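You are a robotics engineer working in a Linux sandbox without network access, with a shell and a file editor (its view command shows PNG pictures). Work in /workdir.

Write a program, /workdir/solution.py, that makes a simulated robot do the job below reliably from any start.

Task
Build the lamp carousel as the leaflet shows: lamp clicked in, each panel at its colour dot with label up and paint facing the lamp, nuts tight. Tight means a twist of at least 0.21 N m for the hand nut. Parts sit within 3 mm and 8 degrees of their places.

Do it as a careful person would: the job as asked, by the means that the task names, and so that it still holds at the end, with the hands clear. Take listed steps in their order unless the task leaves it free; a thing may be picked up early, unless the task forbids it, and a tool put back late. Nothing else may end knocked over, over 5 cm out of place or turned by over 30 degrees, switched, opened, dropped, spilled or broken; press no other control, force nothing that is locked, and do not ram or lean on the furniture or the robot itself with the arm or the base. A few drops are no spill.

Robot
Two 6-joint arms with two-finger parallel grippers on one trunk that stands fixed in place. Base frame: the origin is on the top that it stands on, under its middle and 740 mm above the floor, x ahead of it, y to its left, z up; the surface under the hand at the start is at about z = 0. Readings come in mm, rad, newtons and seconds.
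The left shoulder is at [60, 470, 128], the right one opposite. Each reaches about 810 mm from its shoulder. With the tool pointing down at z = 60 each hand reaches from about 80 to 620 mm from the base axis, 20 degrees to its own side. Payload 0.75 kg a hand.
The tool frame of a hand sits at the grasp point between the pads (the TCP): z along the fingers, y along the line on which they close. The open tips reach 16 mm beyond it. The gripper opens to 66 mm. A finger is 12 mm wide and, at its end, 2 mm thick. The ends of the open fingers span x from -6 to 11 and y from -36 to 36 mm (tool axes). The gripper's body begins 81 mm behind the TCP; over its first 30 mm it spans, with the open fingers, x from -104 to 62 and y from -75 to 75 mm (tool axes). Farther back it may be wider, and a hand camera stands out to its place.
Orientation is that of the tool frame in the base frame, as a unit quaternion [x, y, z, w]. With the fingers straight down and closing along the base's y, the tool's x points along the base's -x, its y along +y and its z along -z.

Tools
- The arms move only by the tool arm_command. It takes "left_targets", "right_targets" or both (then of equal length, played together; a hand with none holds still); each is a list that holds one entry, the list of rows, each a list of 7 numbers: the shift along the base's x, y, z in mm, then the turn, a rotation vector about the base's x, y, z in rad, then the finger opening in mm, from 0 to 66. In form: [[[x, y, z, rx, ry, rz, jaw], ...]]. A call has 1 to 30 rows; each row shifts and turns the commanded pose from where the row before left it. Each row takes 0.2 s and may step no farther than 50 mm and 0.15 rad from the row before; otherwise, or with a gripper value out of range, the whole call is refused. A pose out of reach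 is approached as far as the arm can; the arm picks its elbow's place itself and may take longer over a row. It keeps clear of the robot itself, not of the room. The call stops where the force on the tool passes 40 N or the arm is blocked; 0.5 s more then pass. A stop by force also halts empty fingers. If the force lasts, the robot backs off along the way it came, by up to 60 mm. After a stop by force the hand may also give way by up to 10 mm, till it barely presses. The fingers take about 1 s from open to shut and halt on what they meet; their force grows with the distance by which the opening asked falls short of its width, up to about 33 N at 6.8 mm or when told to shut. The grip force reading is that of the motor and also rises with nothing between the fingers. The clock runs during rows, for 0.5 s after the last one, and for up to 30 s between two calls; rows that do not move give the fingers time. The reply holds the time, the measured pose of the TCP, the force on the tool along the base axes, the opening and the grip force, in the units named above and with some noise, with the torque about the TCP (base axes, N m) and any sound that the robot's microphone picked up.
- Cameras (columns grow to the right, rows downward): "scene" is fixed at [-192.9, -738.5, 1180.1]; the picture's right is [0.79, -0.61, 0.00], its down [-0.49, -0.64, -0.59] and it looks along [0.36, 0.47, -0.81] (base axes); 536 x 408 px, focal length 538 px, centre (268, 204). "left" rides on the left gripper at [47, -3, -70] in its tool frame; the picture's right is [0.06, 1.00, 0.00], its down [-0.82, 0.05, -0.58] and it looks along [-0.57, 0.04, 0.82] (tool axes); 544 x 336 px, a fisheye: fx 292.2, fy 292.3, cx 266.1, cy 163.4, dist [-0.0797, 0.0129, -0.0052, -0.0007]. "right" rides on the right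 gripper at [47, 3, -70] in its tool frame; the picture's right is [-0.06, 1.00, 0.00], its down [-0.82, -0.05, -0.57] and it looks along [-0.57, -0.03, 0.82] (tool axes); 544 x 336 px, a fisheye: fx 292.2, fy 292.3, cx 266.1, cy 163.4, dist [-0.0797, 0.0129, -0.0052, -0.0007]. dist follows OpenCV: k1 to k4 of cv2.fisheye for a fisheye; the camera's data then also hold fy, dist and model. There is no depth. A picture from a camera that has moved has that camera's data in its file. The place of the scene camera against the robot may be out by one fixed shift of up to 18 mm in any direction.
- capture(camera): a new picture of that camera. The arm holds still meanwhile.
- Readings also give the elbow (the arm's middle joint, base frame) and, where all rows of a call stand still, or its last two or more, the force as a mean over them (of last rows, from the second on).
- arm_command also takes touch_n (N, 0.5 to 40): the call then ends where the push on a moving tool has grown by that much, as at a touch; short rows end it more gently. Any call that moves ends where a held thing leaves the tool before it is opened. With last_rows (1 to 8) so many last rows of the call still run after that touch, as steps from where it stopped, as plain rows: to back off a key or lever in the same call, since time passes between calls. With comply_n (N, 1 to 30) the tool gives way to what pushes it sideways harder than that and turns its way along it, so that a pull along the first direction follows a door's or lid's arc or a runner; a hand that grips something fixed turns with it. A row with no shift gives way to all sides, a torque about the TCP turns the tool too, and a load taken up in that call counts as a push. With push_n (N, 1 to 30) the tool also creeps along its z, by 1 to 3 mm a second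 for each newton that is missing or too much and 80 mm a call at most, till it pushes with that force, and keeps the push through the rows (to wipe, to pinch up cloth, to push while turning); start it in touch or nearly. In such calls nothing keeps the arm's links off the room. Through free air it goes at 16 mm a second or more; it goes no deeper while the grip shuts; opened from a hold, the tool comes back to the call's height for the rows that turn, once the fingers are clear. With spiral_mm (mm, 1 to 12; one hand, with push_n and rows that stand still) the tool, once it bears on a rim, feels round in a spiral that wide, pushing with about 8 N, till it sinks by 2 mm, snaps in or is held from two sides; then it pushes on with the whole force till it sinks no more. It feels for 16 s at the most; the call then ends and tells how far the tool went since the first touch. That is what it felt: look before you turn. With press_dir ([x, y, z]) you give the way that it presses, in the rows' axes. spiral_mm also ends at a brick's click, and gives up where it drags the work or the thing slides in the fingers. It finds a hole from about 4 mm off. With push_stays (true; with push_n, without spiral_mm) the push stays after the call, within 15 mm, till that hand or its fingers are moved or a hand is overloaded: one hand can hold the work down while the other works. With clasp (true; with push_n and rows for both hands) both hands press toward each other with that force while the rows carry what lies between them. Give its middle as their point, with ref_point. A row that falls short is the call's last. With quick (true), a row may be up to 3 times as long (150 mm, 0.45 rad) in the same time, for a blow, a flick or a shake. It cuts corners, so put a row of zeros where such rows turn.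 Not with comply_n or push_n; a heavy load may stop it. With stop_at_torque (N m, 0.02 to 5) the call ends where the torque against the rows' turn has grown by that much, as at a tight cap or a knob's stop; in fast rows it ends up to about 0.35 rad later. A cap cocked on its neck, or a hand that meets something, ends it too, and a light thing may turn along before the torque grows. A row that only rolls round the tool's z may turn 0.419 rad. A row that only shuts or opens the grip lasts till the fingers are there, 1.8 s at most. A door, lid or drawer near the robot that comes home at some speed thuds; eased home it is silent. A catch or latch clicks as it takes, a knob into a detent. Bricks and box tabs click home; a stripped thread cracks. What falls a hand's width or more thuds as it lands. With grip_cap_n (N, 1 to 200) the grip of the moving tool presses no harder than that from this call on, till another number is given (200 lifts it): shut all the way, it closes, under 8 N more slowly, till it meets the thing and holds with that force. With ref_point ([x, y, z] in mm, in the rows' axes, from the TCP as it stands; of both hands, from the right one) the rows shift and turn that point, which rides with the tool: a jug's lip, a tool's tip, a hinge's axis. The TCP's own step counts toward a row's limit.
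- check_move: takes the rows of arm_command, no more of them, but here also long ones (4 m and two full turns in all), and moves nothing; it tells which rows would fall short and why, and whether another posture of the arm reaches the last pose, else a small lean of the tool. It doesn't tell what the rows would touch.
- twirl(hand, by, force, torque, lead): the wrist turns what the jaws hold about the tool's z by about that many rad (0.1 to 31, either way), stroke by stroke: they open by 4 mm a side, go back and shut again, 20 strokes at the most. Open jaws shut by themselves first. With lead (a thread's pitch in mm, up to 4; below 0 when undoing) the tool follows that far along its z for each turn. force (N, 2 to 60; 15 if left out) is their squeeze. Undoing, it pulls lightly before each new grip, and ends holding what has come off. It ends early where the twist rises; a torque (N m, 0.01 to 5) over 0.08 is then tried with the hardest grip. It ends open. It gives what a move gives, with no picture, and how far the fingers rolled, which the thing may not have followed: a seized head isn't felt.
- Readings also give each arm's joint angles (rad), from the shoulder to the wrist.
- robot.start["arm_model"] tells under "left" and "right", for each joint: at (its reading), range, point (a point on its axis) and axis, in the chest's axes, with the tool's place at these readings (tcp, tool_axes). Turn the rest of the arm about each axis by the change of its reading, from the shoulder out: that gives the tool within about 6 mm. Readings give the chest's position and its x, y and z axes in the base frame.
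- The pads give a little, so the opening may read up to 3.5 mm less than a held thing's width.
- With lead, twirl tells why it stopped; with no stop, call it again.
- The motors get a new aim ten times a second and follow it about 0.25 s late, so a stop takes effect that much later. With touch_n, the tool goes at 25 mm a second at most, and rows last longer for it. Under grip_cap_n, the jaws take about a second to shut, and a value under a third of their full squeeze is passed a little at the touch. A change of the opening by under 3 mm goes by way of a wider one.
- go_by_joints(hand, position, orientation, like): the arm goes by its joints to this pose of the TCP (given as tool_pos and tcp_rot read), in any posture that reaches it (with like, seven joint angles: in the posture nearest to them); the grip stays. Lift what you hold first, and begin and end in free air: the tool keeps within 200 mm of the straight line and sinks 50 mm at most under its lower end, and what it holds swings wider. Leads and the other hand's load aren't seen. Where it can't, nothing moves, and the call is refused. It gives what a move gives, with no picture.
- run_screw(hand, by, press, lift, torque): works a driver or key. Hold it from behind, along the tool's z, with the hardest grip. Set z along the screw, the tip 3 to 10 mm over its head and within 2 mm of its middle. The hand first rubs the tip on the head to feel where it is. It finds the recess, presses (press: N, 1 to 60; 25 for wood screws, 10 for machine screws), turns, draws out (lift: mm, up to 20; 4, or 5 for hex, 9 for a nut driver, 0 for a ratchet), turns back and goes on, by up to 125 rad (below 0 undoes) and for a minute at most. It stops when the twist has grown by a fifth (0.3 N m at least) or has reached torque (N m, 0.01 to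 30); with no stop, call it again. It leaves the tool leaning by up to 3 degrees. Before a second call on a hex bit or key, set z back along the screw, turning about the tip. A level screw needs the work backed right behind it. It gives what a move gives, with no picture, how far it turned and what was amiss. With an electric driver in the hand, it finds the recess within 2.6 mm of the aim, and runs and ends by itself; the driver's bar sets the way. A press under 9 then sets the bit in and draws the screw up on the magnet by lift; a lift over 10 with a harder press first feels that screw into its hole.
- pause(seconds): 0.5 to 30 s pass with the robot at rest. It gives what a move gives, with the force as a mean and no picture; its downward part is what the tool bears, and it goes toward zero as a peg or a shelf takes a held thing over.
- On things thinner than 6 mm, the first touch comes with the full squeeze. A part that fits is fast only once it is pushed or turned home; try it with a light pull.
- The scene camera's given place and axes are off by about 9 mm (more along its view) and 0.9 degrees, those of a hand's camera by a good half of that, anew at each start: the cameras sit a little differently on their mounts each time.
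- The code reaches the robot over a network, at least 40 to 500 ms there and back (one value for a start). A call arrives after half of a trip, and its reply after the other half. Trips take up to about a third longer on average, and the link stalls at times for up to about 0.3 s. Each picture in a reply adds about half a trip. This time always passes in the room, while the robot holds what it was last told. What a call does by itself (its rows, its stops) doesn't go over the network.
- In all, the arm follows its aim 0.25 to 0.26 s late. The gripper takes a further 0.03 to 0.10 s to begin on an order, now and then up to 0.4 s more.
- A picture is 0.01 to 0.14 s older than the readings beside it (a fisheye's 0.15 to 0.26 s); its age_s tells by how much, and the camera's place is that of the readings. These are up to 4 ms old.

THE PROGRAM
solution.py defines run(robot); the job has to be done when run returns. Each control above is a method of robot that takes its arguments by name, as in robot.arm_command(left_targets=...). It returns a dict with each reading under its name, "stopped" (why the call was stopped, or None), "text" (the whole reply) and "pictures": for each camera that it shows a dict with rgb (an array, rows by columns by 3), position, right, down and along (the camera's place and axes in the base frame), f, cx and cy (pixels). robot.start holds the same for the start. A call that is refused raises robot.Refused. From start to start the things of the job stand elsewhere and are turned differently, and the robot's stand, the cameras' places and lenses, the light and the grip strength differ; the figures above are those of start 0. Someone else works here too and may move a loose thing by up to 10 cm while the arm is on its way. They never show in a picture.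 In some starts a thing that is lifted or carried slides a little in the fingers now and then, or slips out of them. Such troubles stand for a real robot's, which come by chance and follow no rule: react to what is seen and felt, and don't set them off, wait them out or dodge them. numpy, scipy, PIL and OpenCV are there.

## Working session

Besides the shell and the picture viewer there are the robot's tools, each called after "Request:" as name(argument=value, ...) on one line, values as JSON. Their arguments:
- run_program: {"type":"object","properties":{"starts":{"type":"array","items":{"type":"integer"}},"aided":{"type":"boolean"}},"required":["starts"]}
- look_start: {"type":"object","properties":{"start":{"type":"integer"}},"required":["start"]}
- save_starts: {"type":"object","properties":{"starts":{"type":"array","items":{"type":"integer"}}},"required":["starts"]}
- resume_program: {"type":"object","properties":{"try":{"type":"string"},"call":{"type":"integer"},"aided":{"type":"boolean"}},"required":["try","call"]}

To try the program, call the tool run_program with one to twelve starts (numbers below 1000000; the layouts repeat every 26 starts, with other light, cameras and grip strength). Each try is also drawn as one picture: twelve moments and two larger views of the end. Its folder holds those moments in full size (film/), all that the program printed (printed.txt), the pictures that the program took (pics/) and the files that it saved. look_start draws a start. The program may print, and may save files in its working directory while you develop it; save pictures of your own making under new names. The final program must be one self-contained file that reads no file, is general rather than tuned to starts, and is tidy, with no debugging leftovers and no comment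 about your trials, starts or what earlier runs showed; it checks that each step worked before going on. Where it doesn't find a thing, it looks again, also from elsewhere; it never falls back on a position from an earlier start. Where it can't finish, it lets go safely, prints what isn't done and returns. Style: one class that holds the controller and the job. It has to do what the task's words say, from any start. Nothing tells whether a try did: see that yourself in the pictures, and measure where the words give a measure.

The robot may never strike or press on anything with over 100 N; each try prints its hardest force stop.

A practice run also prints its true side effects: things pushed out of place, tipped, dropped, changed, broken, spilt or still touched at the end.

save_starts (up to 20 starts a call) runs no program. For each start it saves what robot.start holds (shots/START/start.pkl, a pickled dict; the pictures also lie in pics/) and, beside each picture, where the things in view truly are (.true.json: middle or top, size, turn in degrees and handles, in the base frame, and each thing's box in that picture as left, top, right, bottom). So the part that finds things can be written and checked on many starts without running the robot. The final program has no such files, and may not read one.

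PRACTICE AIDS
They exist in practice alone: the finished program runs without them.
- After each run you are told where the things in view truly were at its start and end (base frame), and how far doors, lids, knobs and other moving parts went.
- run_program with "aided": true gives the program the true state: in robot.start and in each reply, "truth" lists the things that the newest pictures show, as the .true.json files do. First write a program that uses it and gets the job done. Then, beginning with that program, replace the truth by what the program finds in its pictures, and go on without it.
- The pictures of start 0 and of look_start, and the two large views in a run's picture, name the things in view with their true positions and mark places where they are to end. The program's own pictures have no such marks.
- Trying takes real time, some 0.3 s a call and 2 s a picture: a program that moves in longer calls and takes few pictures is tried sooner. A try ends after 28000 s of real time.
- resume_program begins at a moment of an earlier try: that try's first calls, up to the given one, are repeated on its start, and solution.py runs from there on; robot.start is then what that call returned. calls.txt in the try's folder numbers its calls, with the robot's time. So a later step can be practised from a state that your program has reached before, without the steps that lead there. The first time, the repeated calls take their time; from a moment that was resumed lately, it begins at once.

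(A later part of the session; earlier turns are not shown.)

```bash
cd /workdir && wc -l src/*.py && cat tmp/mk.sh && cat tmp/j_plain.py && cat tmp/j_ring.py
```

```text
   284 src/a_geom.py
   223 src/b_vision.py
   268 src/c_parts.py
   405 src/d_core.py
   455 src/e_hands.py
   235 src/f_survey.py
   281 src/g_fallen.py
   211 src/g_job.py
   127 src/x_dev.py
  2489 total
cd /workdir; cat tmp/common.py tmp/j.py > tmp/job.py; python3 tools/build.py tmp/job.py; python3 -c "import ast;ast.parse(open('solution.py').read())"; date
def run(robot):
    dev_run(robot, lambda b: b.work())

class Tester(Dev):
    deaf = True; fail_once = (); drop = None
    def read(s, reply):
        Dev.read(s, reply)
        if s.deaf: s.clicked = False
    def lower(s, arm, *a):
        if arm.held.kind == 'ring' and s.drop is not None:
            way, s.drop = s.drop, None
            s.travel(arm, pose(place=way) @ s.frame(arm) @ spin(2, 0.3))
            s.note('DROP'); s.set_jaw(arm, 50); s.robot.pause(seconds=1); s.set_jaw(arm, 0); s.lose(arm)
            raise RuntimeError('dropped on purpose')
        if arm.held.kind in s.fail_once:
            s.fail_once = [k for k in s.fail_once if k != arm.held.kind]
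            if arm.held.kind == 'ring': arm.held.local = arm.held.local @ spin(2, 0.4)
            else: arm.held.local = arm.held.local @ shift(2.5, 4, 0) @ spin(1, -0.02)
            raise RuntimeError('failed on purpose')
        return Dev.lower(s, arm, *a)

def job(b):
    dice = np.random.default_rng(int(abs(b.robot.start['left_tool_pos'][0] * 1000 + b.robot.start['right_tool_pos'][1] * 77)))
    b.survey(); b.fail_once = ['panel', 'ring', 'wide tube']; b.drop = np.r_[dice.uniform(-40, 20), dice.choice([25, -30, -170]), 10]
    try:
        b.fit(*b.named('lamp'), seat_on(b.base, shift(0, 0, PLATE), 14))
        b.fit(*b.named('wide tube'), seat_on(b.base, shift(0, 0, PLATE), 126, 8))
        b.fit(*b.named('blue panel'), seat_on(b.base, SLOTS['blue'], 16))
        b.fit_alike("spacer", [seat_on(b.base, rod @ shift(0, 0, PLATE), ROD_TOP - PLATE, near=10) for rod in RODS], True)
        b.fit(*b.named("ring"), seat_on(b.base, shift(0, 0, RING_TOP - 6), ROD_TOP - RING_TOP + 6))
    finally:
        b.withdraw()

def run(robot):
    dev_run(robot, job, Tester)
```

```bash
cd /workdir && cat src/d_core.py
```

```text
class Builder:
    """Keeps track of the arms and the parts, moves the arms, and does the job."""

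    def __init__(self, robot):
        self.robot, self.rng = robot, np.random.default_rng(0)
        self.cov, self.things, self.arms = np.zeros((0, 0)), [], {}
        self.walls, self.base, self.stand, self.move, self.reply = UNSEEN_WALLS, None, None, None, robot.start
        self.clicked, self.fell_at, self.unseen, self.idling, self.misfits, self.to_do = False, None, 0, [], [], list(STEPS)
        for side in SHOULDER:
            tool = self.tool_reading(robot.start, side)
            joints = solve_joints(side, tool)[0]
            arm = self.arms[side] = Record(
                kind="hand", name=side, index=self.new_states(ARM_SIGMA), errors=np.zeros(24), joints=joints, command=tool,
                in_step=False, lag=np.zeros(6), opening=robot.start[side + "_width"], jaw=66.0, held=None, hold=None, mat=MAT,
                mount=inverse(tool) @ self.camera_reading(robot.start["pictures"][side]))
            arm.camera = Record(kind="camera", parent=arm, local=arm.mount, index=self.new_states(MOUNT_SIGMA))
        self.left, self.right = self.arms.values()

    # ------------------------------------------------------------ what is believed

    def new_states(self, sigma):
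        count = len(self.cov)
        self.cov = np.pad(self.cov, (0, len(sigma)))
        self.cov[count:, count:] = np.diag(np.square(sigma))
        return slice(count, len(self.cov))

    def add(self, kind, local, sigma, parent=None, name=None):
        thing = Record(kind=kind, name=name or kind, parent=parent, local=local, index=self.new_states(sigma))
        self.things.append(thing)
        return thing

    def assume(self, thing, parent, local, sigma):
        """Forgets what was known of a thing's pose and gives it a new one."""
        thing.parent, thing.local = parent, local
        self.cov[thing.index] = self.cov[:, thing.index] = 0
        self.loosen(thing, spread(*sigma))

    def loosen(self, thing, doubt):
        self.cov[thing.index, thing.index] += doubt

    def attach(self, thing, parent):
        """Lets a thing ride with another one from now on."""
        frame, slopes = self.frame(thing), self.relative_slopes(thing, parent)
        thing.parent, thing.local = parent, inverse(self.frame(parent)) @ frame
        self.cov[thing.index] = slopes @ self.cov
        self.cov[:, thing.index] = self.cov @ slopes.T

    def frame(self, thing):
        if thing is None:
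            return np.eye(4)
        if thing.kind == "hand":
            return chain(thing.name, thing.joints, thing.errors)[-1]
        return self.frame(thing.parent) @ thing.local

    def relative(self, thing, other):
        return inverse(self.frame(other)) @ self.frame(thing)

    def slopes(self, thing):
        """How each error in the filter twists a thing, in the robot's base frame."""
        if thing is None:
            return np.zeros((6, len(self.cov)))
        if thing.kind == "hand":
            frames, out = chain(thing.name, thing.joints, thing.errors), self.slopes(None)
            out[:, thing.index] = np.hstack([adjoint(frames[0]), joint_twists(frames), adjoint(frames[2])[:, :3],
                                             adjoint(frames[3])[:, :3], adjoint(frames[7])])
            return out
        out = self.slopes(thing.parent)
        out[:, thing.index] += adjoint(self.frame(thing))
        return out

    def relative_slopes(self, thing, other):
        return adjoint(inverse(self.frame(thing))) @ (self.slopes(thing) - self.slopes(other))

    def doubt(self, thing, other):
        """The covariance of a thing's pose against another's, in the thing's axes."""
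        slopes = self.relative_slopes(thing, other)
        out = slopes @ self.cov @ slopes.T
        return (out + out.T) / 2 + np.diag(np.repeat([0.1, 0.001], 3) ** 2)

    def correct(self, thing, other, twist, news):
        """Takes in a finding, with information news, that has moved a thing by this twist against another."""
        prior, goal = self.doubt(thing, other), self.relative(thing, other) @ from_twist(twist)
        gain = np.linalg.solve(prior, self.relative_slopes(thing, other) @ self.cov).T
        for share in (1, 0.7):
            change = gain @ to_twist(inverse(self.relative(thing, other)) @ goal) * share
            for arm in self.arms.values():
                arm.errors = arm.errors + change[arm.index]
            for each in self.things + [self.left.camera, self.right.camera]:
                each.local = each.local @ from_twist(change[each.index])
            if length(twist[3:]) < 0.01:
                break
        self.cov -= gain @ (prior - np.linalg.inv(np.linalg.inv(prior) + news)) @ gain.T
        self.cov = (self.cov + self.cov.T) / 2

    def constrain(self, thing, other, twist, slopes, sigma):
        """Takes in that these measures of a thing's twist against another should come out as those of the twist given."""
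        weighted = np.atleast_2d(slopes) / np.reshape(sigma, (-1, 1))
        news = weighted.T @ weighted
        self.correct(thing, other, np.linalg.solve(np.linalg.inv(self.doubt(thing, other)) + news, news @ twist), news)

    def solids(self, skip=(), cameras=False):
        """Everything that takes up room, in the base frame; for cameras, everything that hides something."""
        out = [] if cameras else ROBOT_SOLIDS + self.walls
        for thing in self.things:
            if not any(thing is each for each in skip):
                out += placed(self.frame(thing), SOLIDS[thing.kind])
        for arm in self.arms.values():
            if not any(arm is each for each in skip):
                frames = chain(arm.name, arm.joints, arm.errors)
                out += placed(frames[7], hand_solids(arm.opening) + finger_solids(arm.opening)) + placed(frames[3], [drum(48, -40, 340)])
        return out

    # ------------------------------------------------------------ seeing

    @staticmethod
    def camera_reading(picture):
        axes = np.array([picture["right"], picture["down"], picture["along"]]).T
        return pose(Rotation.from_matrix(axes).as_matrix(), picture["position"])

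    def snap(self, arm):
        """A picture from a hand's camera, with the fingers masked."""
        picture = self.robot.capture(camera=arm.name)["pictures"][arm.name]
        arm.joints = solve_joints(arm.name, self.camera_reading(picture) @ inverse(arm.mount))[0]
        return self.prepare(arm, picture)

    def prepare(self, arm, picture):
        arm.mat = mat_colour(picture["rgb"], arm.mat)
        shot = develop(picture, arm.mat)
        shot.arm, shot.joints = arm, [each.joints for each in self.arms.values()]
        if arm.held is None and arm.opening > 15:
            self.see(shot, arm, 0.6)
        shot.free &= ~self.finger_mask(shot, arm.opening)
        if arm.opening > 60:
            arm.window = Record(lens=picture, free=shot.free)
        return shot

    def finger_mask(self, shot, opening):
        mask, back = np.zeros(shot.free.shape, np.uint8), inverse(shot.arm.camera.local)
        for side in (-1, 1):
            corners = np.array([(-28, 7.2, -55), (-11.3, 2.5, -9.5), (-2, 0, 16), (7.8, 0, 16), (7.8, 1.9, 16), (13.4, 14.1, -12), (17.5, 23.3, -33)])
            outline = project(shot.lens, apply(back, (corners + opening / 2 * Y) * (1, side, 1)))
            border = shot.lens["cx"] + side * 400
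            cv2.fillPoly(mask, [np.round(np.vstack([outline, (border, outline[-1, 1] - 28), (border, 500)])).astype(np.int32)], 1)
        return cv2.dilate(mask, np.ones((9, 9), np.uint8)) > 0

    def visible_edges(self, thing, camera, others):
        """The edges of a thing that a camera at this pose would have in its line of sight."""
        frame = self.frame(thing)
        eye = apply(inverse(frame), camera[:3, 3])
        edges = EDGES[thing.kind](eye)
        own = hidden(eye, edges[:, :3], SOLIDS[thing.kind], -2.2)
        return edges[~(own | hidden(camera[:3, 3], apply(frame, edges[:, :3]), others, 0.8))]

    def match(self, shot, thing, slack=0):
        """The best match of a thing's edges in a picture, or None if too little of it is in view."""
        camera = shot.arm.camera
        frame, prior = self.relative(thing, camera), self.doubt(thing, camera) + slack
        if thing.kind == "hand":
            edges = finger_edges(thing.opening)
        else:
            edges = self.visible_edges(thing, self.frame(camera), self.solids((thing, shot.arm), cameras=True))
        edges = edges[in_view(shot, project(shot.lens, apply(frame, edges[:, :3])))]
        if len(edges) < 12:
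            return None
        tries = [fine_match(shot, edges, frame, prior, twist, (3, 2, 2)) for twist in rough_matches(shot, edges, frame, prior, self.rng)]
        best = max(tries, key=lambda found: found.score)
        best.edges = edges
        return best

    def see(self, shot, thing, least=0.5, slack=None):
        """Corrects the filter by a thing in a picture, allowing for the slack if it fits much better so.

        Tells whether it was found, or None if too little of it is in view.
        """
        found = self.match(shot, thing)
        if found is None:
            return None
        if slack is not None and (found.share < 0.7 or found.surprise > 14):
            wider = self.match(shot, thing, slack)
            if wider.share > least + 0.05 and wider.surprise < 16 and wider.score > found.score + 7:
                self.loosen(thing, slack)
                found = wider
        if found.share < least or found.surprise > 30:
            return False if len(found.edges) > 25 else None
        self.correct(thing, shot.arm.camera, found.twist, found.news)
        return True

    # ------------------------------------------------------------ moving

    @staticmethod
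    def tool_reading(reply, side):
        return pose(Rotation.from_quat(reply[side + "_tcp_rot"]).as_matrix(), reply[side + "_tool_pos"])

    def read(self, reply):
        self.reply = reply
        self.clicked |= any(sound in str(reply.get("heard")) for sound in ("snap", "click"))
        for arm in self.arms.values():
            arm.opening = reply[arm.name + "_width"]
            self.set_joints(arm, solve_joints(arm.name, self.tool_reading(reply, arm.name))[0])

    def set_joints(self, arm, joints):
        """The farther an arm has moved, the less is known of its remaining error."""
        travel, arm.joints = length((joints - arm.joints) * (1.5, 1.5, 1, 1, 1, 0.4)), joints
        if travel > 0.004:
            keep, drift = np.exp(-0.02 - travel / 0.6), slice(arm.index.start + DRIFT.start, arm.index.stop)
            arm.errors[DRIFT] *= keep
            self.cov[drift] *= keep
            self.cov[:, drift] *= keep
            self.cov[drift, drift] += np.diag(ARM_SIGMA[DRIFT] ** 2) * (1 - keep ** 2)

    def send(self, arm, commands, free=True, **options):
        """Commands a hand through these poses. In free air the outcome teaches how the joints lag."""
        rows = []
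        for command in commands:
            last = rows[-1] if rows else arm.command
            twist = to_twist(inverse(last) @ within_reach(arm.name, command))
            count = 1 + int(max(length(twist[:3]) / 48, length(twist[3:]) / 0.145))
            rows += [last @ from_twist(twist * (k + 1) / count) for k in range(count)]
        for first in range(0, len(rows), 30):
            path, steps = [arm.command], []
            for row in rows[first:first + 30]:
                # The robot adds up rounded steps, so the same is done here.
                way = (row - path[-1])[:3, 3].round(1)
                turn = Rotation.from_matrix(row[:3, :3] @ path[-1][:3, :3].T).as_rotvec(degrees=True).round(2) * DEG
                path.append(pose(Rotation.from_rotvec(turn).as_matrix() @ path[-1][:3, :3], path[-1][:3, 3] + way))
                steps.append([*way.tolist(), *turn.tolist(), arm.jaw])
            before, arm.command = arm.joints, path[-1]
            self.read(self.robot.arm_command(**{arm.name + "_targets": [steps]}, **options))
            if self.reply["stopped"] or any("out of reach" in key for key in self.reply):
                self.lose_commands()
                if arm.held and "left the tool" in str(self.reply["stopped"]):
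                    self.lose(arm)
                raise RuntimeError(f"the {arm.name} arm stopped: {self.reply['stopped'] or 'out of reach'}")
            self.learn_lag(arm, before, solve_joints(arm.name, np.array(path))[0], np.array(steps)[:, 3:6].any(), free)

    def learn_lag(self, arm, joints, aims, turned, free):
        """Each joint trails its aim by its sag and its friction; what that doesn't explain is kept for the next short move."""
        sag, friction = trailing(arm.name, aims)
        arm.lag = arm.lag * (0 if turned else 0.83)
        for rest, width in zip(aims[1:] - sag[1:] - arm.lag, friction[1:]):
            joints = np.clip(joints, rest - width, rest + width)
        arm.lag += 0.6 * free * (joints - arm.joints)

    def lose_commands(self):
        """After a stop the robot's commands are the poses that it measured then, which are only roughly known."""
        for arm in self.arms.values():
            arm.command, arm.in_step = chain(arm.name, arm.joints + 0.5 * trailing(arm.name, arm.joints)[0])[-1], False

    def regain_command(self, arm):
        """Gives the robot its command as a whole pose, so that it is known again. The hand has to be in free air."""
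        try:
            self.read(self.robot.go_by_joints(hand=arm.name, position=arm.command[:3, 3].tolist(),
                                              orientation=Rotation.from_matrix(arm.command[:3, :3]).as_quat().tolist()))
        except self.robot.Refused:
            return
        arm.in_step = not self.reply["stopped"]

    def slide(self, arm, way, point=(0, 0, 0), pace=12.0, free=True):
        """Shifts a point of the tool frame along a straight line."""
        count = max(2, int(np.ceil(length(way) / pace)))
        self.trace(arm, np.outer(np.arange(1, count + 1) / count, way), point, free)

    def trace(self, arm, offsets, point, free):
        """Leads a point of the tool frame through these offsets, without turning, making up for the joints' friction."""
        command, joints, commands = arm.command, arm.joints, []
        for target in apply(self.frame(arm), point) + offsets:
            frames = chain(arm.name, joints, arm.errors)
            place, twists = apply(frames[-1], point), joint_twists(frames)
            effect = twists[:3] + np.cross(twists[3:].T, place).T
            step, (sag, friction) = target - place, trailing(arm.name, joints)
            for _ in range(2):
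                command = pose(place=step) @ command
                aims = solve_joints(arm.name, pose(place=np.vstack([np.zeros(3), 0.01 * np.eye(3)])) @ command)[0]
                rest, slope = aims[0] - sag - 0.83 * arm.lag - joints, (aims[1:] - aims[0]).T / 0.01
                step = np.zeros(3)
                for _ in range(60):
                    lead = rest + slope @ step
                    change = lead - np.clip(lead, -friction, friction)
                    miss = target - place - effect @ change
                    if miss @ miss < 0.1 ** 2:
                        break
                    step = np.clip(step + 0.7 * miss, -20, 20)
            command, joints = pose(place=step) @ command, joints + change
            commands.append(command)
        self.send(arm, commands + [command], free)

    def push(self, arm, way, pace=3.0):
        """Shifts only the command, so that the arm presses with about a newton for each mm that it can't follow."""
        count = max(1, int(np.ceil(length(way) / pace)))
        self.send(arm, [pose(place=way * (k + 1) / count) @ arm.command for k in range(count)], free=False)

    def settle(self, arm, goal, point=(0, 0, 0), within=0.5, tries=5):
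        """Brings a point of the tool frame to a place. The height counts less."""
        for _ in range(tries):
            miss = goal - apply(self.frame(arm), point)
            if length(miss * (1, 1, 0.3)) < within:
                break
            self.slide(arm, miss, point)
            if length(miss) > 6.5 and (goal - apply(self.frame(arm), point)) @ miss > 0.85 * miss @ miss:
                raise RuntimeError(f"something is in the way of the {arm.name} hand")

    def set_jaw(self, arm, jaw, force=200):
        arm.jaw = float(np.clip(jaw, 0, 66))
        self.send(arm, [arm.command], free=False, grip_cap_n=force)

    def joints_for(self, arm, tools):
        """The joint readings at which the hand truly has these poses, and how far from its limits the arm is then."""
        guess = tools
        for _ in range(3):
            joints = solve_joints(arm.name, guess)[0]
            guess = tools @ inverse(chain(arm.name, joints, arm.errors)[-1]) @ chain(arm.name, joints)[-1]
        joints, stretch = solve_joints(arm.name, guess)
        return joints, np.minimum(stretch - 4, 100 * np.minimum(joints - JOINT_LOW, JOINT_HIGH - joints).min(-1))

    def room(self, arm, joints, solids, opening=None, load=None):
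        """The least gap between a hand, with its forearm and the balls that it carries, and the solids."""
        opening = max(arm.jaw, arm.opening * bool(arm.held)) if opening is None else opening
        own = np.vstack([finger_balls(opening), balls(hand_solids(opening))] + ([] if load is None else [load]))
        frames = chain(arm.name, joints, arm.errors)
        centres = np.concatenate([apply(frames[7], own[:, :3]), apply(frames[3], np.outer((150, 200, 250, 300), Z))], -2)
        return clearance(centres, np.r_[own[:, 3], [45] * 4], solids)

    def travel(self, arm, tool, optional=False):
        """Takes a hand to a pose through free air, around whatever is in the way. Tells whether there was a way."""
        if not arm.in_step and self.room(arm, arm.joints, self.solids((arm, arm.held))) > 15:
            self.regain_command(arm)
        goal, margin = self.joints_for(arm, tool)
        path = self.route(arm, arm.joints, goal) if margin > -3 else None
        if path is None:
            if optional:
                return False
            self.misfits.append((arm.name, tool))
            raise RuntimeError(f"the {arm.name} arm has no free way")
        steps = []
        for a, b in zip(path, path[1:]):
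            fine = np.linspace(a, b, 60)
            tools = chain(arm.name, fine)[-1]
            turns = Rotation.from_matrix(tools[1:, :3, :3] @ np.swapaxes(tools[:-1, :3, :3], 1, 2)).magnitude()
            effort = np.r_[0, np.cumsum(np.maximum(length(np.diff(tools[:, :3, 3], axis=0)) / 30, turns / 0.1))] + np.arange(60) * 1e-6
            count = int(effort[-1]) + 3
            done = np.cumsum(np.minimum(1, (np.minimum(np.arange(count), np.arange(count)[::-1]) + 1) / 2.5))
            leg = np.interp(done / done[-1] * effort[-1], effort, np.linspace(0, 1, 60))[:, None] * (b - a) + a
            sag, friction = trailing(arm.name, leg)
            steps.append(leg + sag + friction * np.clip((b - a) / 0.004, -1, 1))
        self.send(arm, chain(arm.name, np.vstack(steps + [steps[-1][-1:]]))[-1])
        return True

    def route(self, arm, start, goal):
        """A chain of free straight legs in joint space, found by growing a tree of legs from each end."""
        solids = self.solids((arm, arm.held))
        load = balls(placed(arm.held.local, SOLIDS[arm.held.kind])) if arm.held else None
        ends, weights = np.array([start, goal]), np.array([550, 500, 400, 250, 250, 90])
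        end_tools, end_room = chain(arm.name, ends, arm.errors)[-1], self.room(arm, ends, solids, load=load)

        def free_share(a, b):
            """How much of a leg keeps the margin, which is narrower near the ends."""
            shares = np.linspace(0, 1, int(length((a - b) * weights) / 9) + 3)[1:]
            for part in np.array_split(shares, 1 + len(shares) // 16):
                joints = a + part[:, None] * (b - a)
                tools = chain(arm.name, joints, arm.errors)[-1]
                away = length((tools[:, None, :3, 3] - end_tools[:, :3, 3]) * (1, 1, 0.15))
                need = np.minimum(margin, (end_room - 1.5 + margin / 130 * away).min(1))
                clear = (self.room(arm, joints, solids, load=load) > need) & (steepness(tools) > -0.1)
                if not clear.all():
                    return max(part[clear.argmin()] - 2 * shares[0], 0)
            return 1

        def grow(tree, target):
            path = min(tree, key=lambda each: length((each[-1] - target) * weights))
            share = free_share(path[-1], target)
            if share > 0:
                path = path + [path[-1] + share * (target - path[-1])]
                tree.append(path)
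            return path, share

        def shortened(path):
            for k in range(len(path) - 2, 0, -1):
                if free_share(path[k - 1], path[k + 1]) == 1:
                    del path[k]
            return path

        for margin, count in ((22, 80), (12, 160), (6, 400)):
            if free_share(start, goal) == 1:
                return ends
            trees = [[start]], [[goal]]
            for k, target in enumerate(self.waypoints(arm, ends, count)):
                path = grow(trees[k % 2], target)[0]
                rest, share = grow(trees[1 - k % 2], path[-1])
                if share == 1:
                    path = shortened(shortened(path + rest[-2::-1]))
                    return path[::-1] if k % 2 else path
        return None

    def waypoints(self, arm, ends, count):
        """Postures to try on the way: above and behind each of the two ends in turn, then random ones."""
        lifts = [shift(0, 0, up) @ chain(arm.name, ends)[-1] @ shift(0, 0, -back) for up, back in ((30, 0), (70, 0), (120, 0), (0, 60), (170, 0))]
        share, size = np.clip(self.rng.uniform(-0.7, 1.7, (count, 1)), 0, 1), self.rng.uniform(0.2, 1, (count, 1))
        tools = chain(arm.name, ends[0] + share * (ends[1] - ends[0]))[-1]
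        inward = unit((SHOULDER[arm.name] - tools[:, :3, 3]) * (1, 1, 0))
        offsets = size * (self.rng.normal(size=(count, 3)) * 70 + 190 * Z + inward * self.rng.uniform(-40, 200, (count, 1)))
        joints = solve_joints(arm.name, np.vstack([*lifts, pose(place=offsets) @ tools]))[0]
        joints[-count:] += size * self.rng.normal(size=(count, 6)) * (0, 0, 0, 0.2, 0.25, 0.3)
        return np.clip(joints, np.maximum(JOINT_LOW, (-9, -9, 0.55, -9, -9, -9)), JOINT_HIGH)
```

```bash
cd /workdir && cat src/g_job.py
```

```text
    # ------------------------------------------------------------ the job

    def free_spots(self, thing):
        """Seats on the bare table that both arms reach best."""
        spots = lattice(range(60, 480, 35), range(-210, 220, 35), [0])
        room = clearance(spots[:, None] + np.outer((60, 110), Z), 0, self.solids((thing, self.left, self.right)), 60)
        spots = spots[(room > 55) & (clearance(spots[:, None] + 45 * Z, 0, self.solids((thing, self.left, self.right)), 60) > 44.9)]
        reach = np.maximum(*(length(spots - shoulder) for shoulder in SHOULDER.values()))
        return [seat_on(None, pose(place=spot), 0) for spot in spots[np.argsort(reach)[:24:2]]]

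    def click_in(self, arm):
        """Presses the lamp home. A click between two moves isn't heard, so without one the lamp is tried with a light pull."""
        for _ in range(3):
            for _ in range(4):
                if not self.clicked:
                    self.push(arm, -3 * Z)
            if self.clicked or self.holds_fast(arm):
                return
            self.slide(arm, -6 * Z, PINCH, free=False)
        raise RuntimeError("the lamp didn't click")

    def fetch(self, thing, seat, stops):
        """Gets a part into a hand, by a grip with which it can go to its seat or to one of the stops."""
        if not any(arm.held is thing for arm in self.arms.values()):
            self.move = self.plan(thing, seat, stops)
            if self.move.merit < 0.01 and thing.seat.slack:
                self.move = max(self.move, self.rescue(thing, seat), key=lambda move: move.merit)
            self.note("===", thing.name, self.move.arm.name, "merit", round(self.move.merit, 3), "lean", round(np.arccos(-self.move.grip[2, 2] * 0.99999) / DEG), "final" if self.move.seat is seat else "relay" if self.move.seat else "rescue", apply(self.move.grip, PINCH))
            if self.move.merit <= 0:
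                raise RuntimeError(f"no grip brings the {thing.name} to its place")
            self.park(self.other(self.move.arm))
            self.take(thing, self.move)
        if thing.kind == "panel" and thing.seat.slack:
            self.check_paint(self.move.arm)
        for _ in range(4):
            self.move.seat = self.destination(self.move, [seat, *stops])
            if self.move.seat:
                return
            self.hand_over(self.move.arm, [seat, *stops])
        self.lay_down(self.move.arm)
        raise RuntimeError(f"no hand got a good hold of the {thing.name}")

    def carry(self, thing, seat, stops):
        """One move of a part, to its seat or to a stop on the way there."""
        self.fetch(thing, seat, stops)
        arm, self.clicked = self.move.arm, False
        local = self.put(arm, self.move.seat)
        if self.move.seat is seat and thing.kind == "nut":
            arm.held, thing.seat = None, seat
            self.assume(thing, self.base, shift(*local[:2, 3], THREAD_START - LEAD * thing.turned)
                        @ spin(2, heading(self.relative(thing, self.base)[:3, 0])), (0.3, 0.3, 0.3, 0.005, 0.005, 0.1))
            return
        if self.move.seat is seat and thing.kind == "lamp":
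            self.click_in(arm)
        self.release(arm, self.move.seat, local)
        self.inspect(thing, local, arm)

    def inspect(self, thing, local, arm):
        """Checks that a part has stayed where a hand let go of it."""
        lookers = [self.other(arm), arm, arm, self.other(arm)] if thing.parent else [arm, arm]
        for k, looker in enumerate(lookers):
            if k >= len(lookers) / 2:
                self.watch(looker, thing, self.base)
            shot = self.snap(looker)
            self.see(shot, self.base)
            if self.see(shot, thing, 0.52, spread(2, 2, 6, 0.03, 0.03, 0.03)):
                self.note("left", k, to_twist(inverse(local) @ thing.local) * np.repeat([1, 1 / DEG], 3))
                self.real(thing)
                if not thing.parent or (thing.local - local)[2, 3] < 4:
                    return
        thing.seat = seat_on(thing.parent, local, thing.seat.gates[0])
        raise RuntimeError(f"the {thing.name} hasn't stayed in place")

    def back_off(self, arm):
        """Opens a hand that carries nothing, and draws a hand out from between the parts."""
        arm.lag = np.zeros(6)
        if arm.held and not self.feels(arm):
            self.lose(arm)
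        if arm.held is None and arm.jaw < 1:
            self.set_jaw(arm, arm.opening + 12)
        if self.room(arm, arm.joints, self.solids((arm, arm.held))) < 15:
            self.slide(arm, 35 * (Z if arm.held else -self.frame(arm)[:3, 2]), PINCH, free=False)

    def regroup(self, thing):
        """After a mishap: frees the hands, looks over the table and finds again whatever has moved."""
        for arm in self.arms.values():
            self.back_off(arm)
        shots = []
        missing = [each for each in self.things if each.kind in MARKS and each.kind in EDGES and each.parent is None and each is not thing]
        for views in OVERLOOKS:
            shots += self.overlook(views)
            missing = [each for each in missing if not self.find_again(shots, each)]
            if not any(each is self.base for each in missing) and self.recover(shots, thing):
                self.fell_at = None
                return
        raise LookupError(f"lost sight of the {'base' if any(each is self.base for each in missing) else thing.name}")

    def find_again(self, shots, thing):
        """Tells whether a thing on the table is where it was, or else has been found elsewhere."""
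        count = self.confirm(shots, thing)
        if thing is not self.base:
            return count != 0 or not thing.seat.slack and self.find(shots, thing.kind, thing)
        if not count:
            self.loosen(thing, 9 * SHIFTED)
        return count or self.confirm(shots, thing) or self.find_base(shots)

    def find_load(self, arm):
        """Has the other hand find a held part anew, from several sides. Tells whether it sits well in the fingers."""
        thing, lost = arm.held, self.unseen > 3
        self.centre(arm)
        shots = self.views_of(thing, apply(self.frame(thing), MIDDLE[thing.kind] * Z), 3, 170, 280)
        found = [self.see(shot, thing, 0.6, self.play(arm, 8, 4, 0.3, 0.2)) for shot in self.review(shots)]
        if any(found) and thing.kind == "ring":
            self.find_holes(shots, thing)
        return any(found) or not lost

    def recover(self, shots, thing):
        """Makes sure of the part that is wanted, be it in a hand, where it stood, or wherever it has fallen."""
        for arm in self.arms.values():
            if arm.held is thing:
                if self.find_load(arm):
                    return True
                self.lay_down(arm)
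        if self.fell_at is not None:
            return self.hunt(shots, thing, self.fell_at)
        middle = apply(self.frame(thing), MIDDLE[thing.kind] * Z)
        if not thing.seat.slack:
            shots += self.views_of(thing, middle, 3, 250, 350)
            if self.confirm(shots[-3:], thing) or thing.kind in MARKS and thing.parent is None and self.find(shots, thing.kind, thing):
                return True
        return self.hunt(shots, thing, middle)

    def fit(self, thing, seat, stops=()):
        """Brings a part to its seat, going on from wherever a mishap leaves it."""
        trouble, moves, self.misfits = None, 0, []
        for _ in range(10):
            try:
                if trouble:
                    self.regroup(thing)
                trouble = None
                if thing.seat is not seat:
                    spots = self.free_spots(thing) if thing.kind in STANDS_ALONE else []
                    self.carry(thing, seat, [*stops, *spots] if moves < 2 else [])
                    moves += 1
                if thing.seat is seat:
                    if thing.kind == "panel":
                        self.stand_upright(thing)
                    if thing.kind == "nut":
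                        self.screw_down(thing, self.move)
                    return
            except RuntimeError as mishap:
                self.note("MISHAP", mishap)
                print(f"Trying again: {mishap}.")
                trouble, moves = mishap, 0
                self.misfits += [(arm.name, self.frame(arm)) for arm in self.arms.values() if self.fell_at is None]
        raise RuntimeError(f"gave up on the {thing.name}")

    def fit_alike(self, kind, seats, relay):
        """Brings like parts to their seats, the one that is hardest to reach first."""
        parts = self.named(kind)
        seats = sorted(seats, key=lambda seat: self.plan(parts[0], seat).merit)
        for k, seat in enumerate(seats):
            part = max(parts, key=lambda each: self.plan(each, seat, self.free_spots(each)[:4] * (not relay)).merit)
            parts = [each for each in parts if each is not part]
            self.fit(part, seat, seats[k + 1:] * relay)
            self.to_do.remove(kind)

    def build(self):
        """The steps of the leaflet, in its order."""
        self.survey()
        slots = {colour + " panel": seat_on(self.base, slot, HOLDER_TOP - PLATE) for colour, slot in SLOTS.items()}
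        seats = {"lamp": seat_on(self.base, shift(0, 0, PLATE), SOCKET_TOP - PLATE),
                 "narrow tube": seat_on(self.base, shift(0, 0, PLATE), 126, SOCKET_TOP - PLATE),
                 "wide tube": seat_on(self.base, shift(0, 0, PLATE), 126, HUB_TOP - PLATE),
                 "lid": seat_on(self.base, shift(0, 0, 123), 19), **slots}
        while self.to_do[0] in seats:
            name = self.to_do[0]
            self.fit(*self.named(name), seats[name], [slots[each] for each in self.to_do[1:] if each in slots and name in slots])
            self.to_do.remove(name)
        self.fit_alike("spacer", [seat_on(self.base, rod @ shift(0, 0, PLATE), ROD_TOP - PLATE, near=10) for rod in RODS], True)
        for name in slots:
            self.fit(*self.named(name), slots[name])
        self.fit(*self.named("ring"), seat_on(self.base, shift(0, 0, RING_TOP - 6), ROD_TOP - RING_TOP + 6))
        self.to_do.remove("ring")
        self.fit_alike("nut", [seat_on(self.base, rod @ shift(0, 0, ROD_TOP - 3), 3, lean=7 * DEG) for rod in RODS], False)

    def withdraw(self):
        """Puts back or lays down what a hand still holds, and takes both hands away from the work."""
        for arm in self.arms.values():
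            with suppress(RuntimeError, self.robot.Refused):
                if arm.held and self.feels(arm) and not arm.held.seat.slack:
                    self.release(arm, arm.held.seat, self.put(arm, arm.held.seat))
            with suppress(RuntimeError, self.robot.Refused):
                self.back_off(arm)
                if arm.held:
                    self.lay_down(arm)
                self.park(arm)

    def work(self):
        try:
            self.build()
            print("The carousel is built.")
        except (RuntimeError, LookupError, self.robot.Refused) as reason:
            self.note(__import__("traceback").format_exc())
            print(f"Stopped: {reason}. Not done: {', '.join(self.to_do)}.")
        self.withdraw()


def run(robot):
    Builder(robot).work()
```

```bash
cd /workdir && sed -n 1,235p src/e_hands.py
```

```text
    # ------------------------------------------------------------ choosing grips and views

    def other(self, arm):
        return self.right if arm is self.left else self.left

    def merit(self, arm, tools, rise, opening, solids):
        """How comfortable each tool pose is, also when drawn back or raised; below zero it is of no use."""
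        flat = tools.reshape(-1, 4, 4)
        joints, margin = self.joints_for(arm, np.array([flat, flat @ shift(0, 0, -HOVER), shift(0, 0, rise) @ flat]))
        margin, room = margin.min(0), np.zeros(len(flat))
        room[(margin > 0) & (steepness(flat) > 0)] = 12
        for postures in joints:
            good = np.flatnonzero(room > 1.5)
            if len(good):
                room[good] = np.minimum(room[good], self.room(arm, postures[good], solids, opening))
        out = np.sqrt(np.clip(margin / 30, 0, 1)) * (abs(room) / 12) ** 0.7 * (1 - 0.03 * joints[0, :, 5] ** 2) * (1 - 0.1 * joints[0, :, 3] ** 2)
        for side, tool in self.misfits:
            out *= 1 - 0.8 * (side == arm.name) * np.exp(-(((flat - tool)[:, :3] * (2, 2, 2, 0.015)) ** 2).sum((1, 2)))
        return np.where(room > 1.5, out, -1).reshape(tools.shape[:-2])

    def seat_merit(self, arm, thing, seat, options=None):
        """The merit of each of these grips, or of the usual ones, for each turn of a part that sits in a seat."""
        hold = HOLDS[thing.kind]
        options = hold.grips if options is None else options
        tools = self.frame(seat.parent) @ seat.local @ hold.turns[:, None] @ options @ shift(0, 0, -seat.slack)
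        merit = self.merit(arm, tools, seat.gates[0] + 8, min(hold.opening, hold.width + 10), self.solids((thing, self.left, self.right)))
        return merit * np.exp(-(np.arccos(np.clip(-options[:, 2, 2], -1, 1)) / seat.lean) ** 2)

    def plan(self, thing, seat, stops=(), least=0.25):
        """The next move that brings a part to a seat, by way of one of the stops if need be."""
        hold = HOLDS[thing.kind]
        upright = hold.grips[:, 2, 2] ** 2 * np.where(hold.grips[:, 2, 0] > 0.01, 0.9, 1)

        def merits(place):
            return [self.seat_merit(arm, thing, place) for arm in self.arms.values()]

        def lifting(frame, place):
            return merits(seat_on(None, frame, place.gates[0] + 10, slack=place.slack))

        def hop(start, end, place):
            moves = []
            for arm, here, there in zip(self.arms.values(), start, end):
                merit = np.maximum(here.max(0), 0) * np.maximum(there.max(0), 0) * upright
                best = merit.argmax()
                moves.append(Record(merit=merit[best], arm=arm, hold=hold, grip=hold.turns[here[:, best].argmax()] @ hold.grips[best], seat=place))
            return max(moves, key=lambda move: move.merit)

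        start, end = lifting(self.frame(thing), thing.seat), merits(seat)
        moves = [hop(start, end, seat)]
        for stop in stops if moves[0].merit < least else ():
            middle = lifting(self.frame(stop.parent) @ stop.local, stop)
            moves.append(hop(start, middle, stop))
            moves[-1].merit = 0.6 * min(moves[-1].merit, hop(middle, end, seat).merit)
        return max(moves, key=lambda move: move.merit)

    def destination(self, move, seats):
        """The seat that a part in the hand can go to with the grip as it truly is, the first one for choice, or None."""
        thing, usual, grip = move.arm.held, HOLDS[move.arm.held.kind], inverse(move.arm.held.local)
        if length(apply(grip, PINCH) - apply(move.grip, PINCH)) < 7 and length(grip[2, :3] - move.grip[2, :3]) < 0.15:
            if move.seat:
                return move.seat
            grip = move.grip
        if move.hold.width != usual.width or apply(grip, PINCH)[2] < apply(usual.grips[0], PINCH)[2] - 25:
            return None
        merits = [self.seat_merit(move.arm, thing, seat, grip[None]).max() * (0.4 if k else 1) for k, seat in enumerate(seats)]
        return seats[np.argmax(merits)] if max(merits) > 1e-3 else None

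    def expected_news(self, arm, thing, camera, solids):
        """What a picture from this camera pose would tell about a thing."""
        edges, frame = self.visible_edges(thing, camera, solids), inverse(camera) @ self.frame(thing)
        edges = edges[in_view(arm.window, project(arm.window.lens, apply(frame, edges[:, :3])))]
        if len(edges) < 15:
            return np.zeros((6, 6))
        _, normals, slope = edge_geometry(arm.window, edges, frame)
        return edge_news(slope, normals, np.full(len(edges), 0.5), np.zeros(len(edges)))[0]

    def viewpoints(self, arm, point, solids, near=140, far=280):
        """Tool poses in free air from which the camera has a point in view, the nearest first."""
        yaw, lean, off, aside, distance = self.rng.uniform((-np.pi, -0.2, 0.25, -0.2, near), (np.pi, 1.1, 0.65, 0.2, far), (500, 5)).T
        target = arm.camera.local[:3, 3] + distance[:, None] * unit(np.c_[-np.sin(off), aside, np.cos(off)])
        tools = pose(place=point) @ pointing(yaw, lean) @ pose(place=-target)
        joints, margin = self.joints_for(arm, tools)
        good = np.flatnonzero((margin > 8) & (abs(joints[:, 5]) < 2.2) & (abs(joints[:, 3]) < 1.6))
        good = good[self.room(arm, joints[good], solids, 66) > 24] if len(good) else good
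        return tools[good[np.argsort(distance[good])]]

    def watch(self, arm, thing, anchor, room_for=()):
        """Takes a hand to a new place, where its camera tells most about the foot of a thing against another one."""
        frame, prior = self.frame(thing), self.doubt(thing, anchor) + np.diag(np.repeat([1, 0.01], 3) ** 2)
        tools = self.viewpoints(arm, frame[:3, 3], self.solids((arm,)) + list(room_for))
        tools = tools[np.unique((np.linspace(0, 1, 24, endpoint=False) ** 1.5 * len(tools)).astype(int))[:len(tools)]]
        hiding = [self.solids((arm, each), cameras=True) for each in (thing, anchor)]
        carry, costs = adjoint(self.relative(anchor, thing)), []
        for camera in tools @ arm.camera.local:
            own, frames = (self.expected_news(arm, each, camera, solids) for each, solids in zip((thing, anchor), hiding))
            own *= clarity(thing.kind, apply(inverse(frame), camera[:3, 3])) * min(1, length((camera - self.frame(arm.camera))[:3, 3]) / 90) ** 3
            vague = np.diag(np.repeat([3, 0.02], 3) ** -2.0)
            noise = np.linalg.inv(own + 1e-4 * vague) + carry @ np.linalg.inv(frames + vague) @ carry.T
            left = prior - prior @ np.linalg.solve(prior + noise, prior)
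            costs.append(np.diag(left) @ (1, 1, 0.3, 900, 900, 900 * (len(HOLDS[thing.kind].turns) < 24)))
        return any(self.visit(arm, tool) for tool in tools[np.argsort(costs)[:4]])

    def visit(self, arm, tool):
        """Takes a hand to a viewpoint and gets empty fingers out of the picture. Tells whether there was a way."""
        arrived = self.travel(arm, tool, optional=True)
        if arrived and arm.held is None and arm.jaw < 60:
            self.set_jaw(arm, 66)
        return arrived

    def park(self, arm):
        """Takes a hand back towards its own shoulder, high above the work."""
        side = np.sign(SHOULDER[arm.name][1])
        tool = shift(250, side * 370, 290) @ pointing(-side * 0.5, 0)
        if length(self.frame(arm)[:3, 3] - tool[:3, 3]) > 20:
            self.travel(arm, tool)

    # ------------------------------------------------------------ taking and putting

    def servo(self, arm, goal, point, look, near, turn_within):
        """Moves and looks until a hand is near the pose that goal() gives, best of all at one point of its tool frame."""
        for step in range(5):
            tool = goal()
            miss = length((apply(tool, point) - apply(self.frame(arm), point)) * (1, 1, 0.4))
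            if miss > 20 or step < 3 and length(to_twist(inverse(self.frame(arm)) @ tool)[3:]) > turn_within:
                self.travel(arm, tool)
            elif step and miss < near:
                return
            self.settle(arm, apply(tool, point), point, near / 2, 2)
            look()

    def locate(self, arm, thing):
        """Finds a thing in a new picture. It may have been shifted a little, or what it stands in may have."""
        shot = self.snap(arm)
        if thing.seat.slack or thing is self.other(arm).held:
            found = self.see(shot, thing, 0.45, tumbled(thing.kind, 4, 0.04))
        elif thing.parent is None:
            found = self.see(shot, thing, 0.5, SHIFTED + (thing.kind == "nut") * spread(0, 0, 0, 0, 0, 0.25))
        else:
            under = None if thing.kind == "nut" else self.see(shot, thing.parent, 0.45, SHIFTED)
            found = self.see(shot, thing, 0.45)
            if under is not None:
                found = under
            elif found is False:
                self.loosen(thing.parent, SHIFTED)
                found = self.see(shot, thing, 0.6)
        if not found:
            raise RuntimeError(f"the {thing.name} isn't where it was")

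    def approach(self, thing, move):
        """Brings the open fingers round a thing, or as far round a fallen one as the table lets them."""
        arm, blocked = move.arm, thing.seat.slack > 0 and thing.parent is None
        arm.hold, arm.jaw = move.hold, float(move.hold.opening)
        self.servo(arm, lambda: self.frame(thing) @ move.grip @ shift(0, 0, -HOVER), PINCH, lambda: self.locate(arm, thing), 8, 1.5 * DEG)
        for back, within in ((22, 3), (thing.seat.slack + 1, 0.8)) if blocked else ((22, 3), (7, 2), (0, 0.8)):
            self.settle(arm, apply(self.frame(thing) @ move.grip, PINCH - back * Z), PINCH, within, 4)
        if blocked:
            self.slide(arm, apply(self.frame(thing) @ move.grip, PINCH) - apply(self.frame(arm), PINCH), PINCH, 4, False)

    def shut_on(self, arm, thing, force):
        self.set_jaw(arm, 0, force)
        if not self.feels(arm):
            raise RuntimeError(f"the fingers missed the {thing.name}")

    def take(self, thing, move):
        self.approach(thing, move)
        self.shut_on(move.arm, thing, move.hold.force)
        self.grasped(move.arm, thing)
        self.settle(move.arm, apply(self.frame(move.arm), PINCH) + (thing.seat.gates[0] + self.headroom(thing)) * Z, PINCH, 2, 2)
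        self.check_load(move.arm, self.snap(move.arm))

    @staticmethod
    def headroom(thing):
        """How high a held part is carried over things. One that is held far from its middle may droop."""
        return 12 + 0.35 * length(apply(inverse(thing.local), PINCH)[:2])

    @staticmethod
    def feels(arm):
        return max(arm.hold.width - 5, 0.8) < arm.opening < arm.hold.width + 3

    def grasped(self, arm, thing):
        """The fingers have centred a part between them, and turned it to lie along their pads."""
        arm.held, self.unseen, thin = thing, 0, arm.hold.width < 5
        self.attach(thing, arm)
        pinch, across = apply(inverse(thing.local), PINCH), thing.local[1, :3]
        middle = pinch * (0, thin, 1) + 85 * unit(pinch * (1, 1, 0)) * (thing.kind == "ring")
        self.loosen(thing, self.play(arm, 0.6, 1.5, 0.012, 0.03) + (thing.kind == "nut") * spread(1, 1, 1, 0, 0, 0.1))
        axes = [Z] + [np.cross(Z, X if thin else unit(middle * (1, 1, 0)))] * (thin or thing.kind == "ring")
        slopes = np.array([np.r_[across, np.cross(middle, across)]] + [np.r_[0, 0, 0, np.cross(axis, across)] for axis in axes])
        miss = np.array([apply(thing.local, middle)[1]] + [axis @ across for axis in axes])
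        self.constrain(thing, arm, np.linalg.lstsq(slopes, -miss, rcond=None)[0], slopes, [0.25] + [0.003 if thin else 0.012] * len(axes))

    def centre(self, arm):
        """Forgets what pictures have told of a held part, in case one of them was misread."""
        self.assume(arm.held, arm, arm.held.local, np.zeros(6))
        self.loosen(arm.held, tumbled(arm.held.kind, 2, 0.02))
        self.grasped(arm, arm.held)

    @staticmethod
    def play(arm, along, across, pitch, roll):
        """Doubt about a held part: shifts along and across the pads, and turns within them and against them."""
        if arm.hold.width < 5:
            across, roll = 0.15 * min(across, 1.5), 0.15 * min(roll, 0.03)
        about = adjoint(inverse(arm.held.local) @ pose(place=PINCH))
        return about @ spread(along, across, along, roll, pitch, roll) @ about.T

    def check_load(self, arm, shot):
        """Finds the part that a hand holds in a picture; it may have slid or swung."""
        if not self.feels(arm):
            raise RuntimeError(f"the {arm.held.name} has slipped out")
        self.loosen(arm.held, self.play(arm, 0.15, 0.1, 0.002, 0.001))
        for least, slack in SLIPS:
            found = self.see(shot, arm.held, least, self.play(arm, *slack))
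            if found is not False:
                break
        self.unseen = 0 if found else self.unseen + (found is False)
        if self.unseen: self.note("UNSEEN", self.unseen, arm.held.name)
        if self.unseen > 3:
            raise RuntimeError(f"the {arm.held.name} doesn't show in the hand")

    def look_over(self, arm, seat, lookers):
        """Finds a held part and what it is to go on in new pictures."""
        for looker in lookers:
            shot = self.snap(looker)
            if seat.parent is not None and self.see(shot, seat.parent, 0.45, SHIFTED) is False:
                raise RuntimeError(f"the {seat.parent.name} isn't where it was")
            if seat.parent is not None and arm.held.kind == "nut":
                self.see(shot, *self.named("ring"))
            self.check_load(arm, shot)

    def put(self, arm, seat):
        """Lets the part in a hand down into a seat while the other hand watches. Returns its pose there."""
        thing, helper = arm.held, self.other(arm)
        local = seat.local @ HOLDS[thing.kind].turns[self.seat_merit(arm, thing, seat, inverse(thing.local)[None]).argmax()]
```

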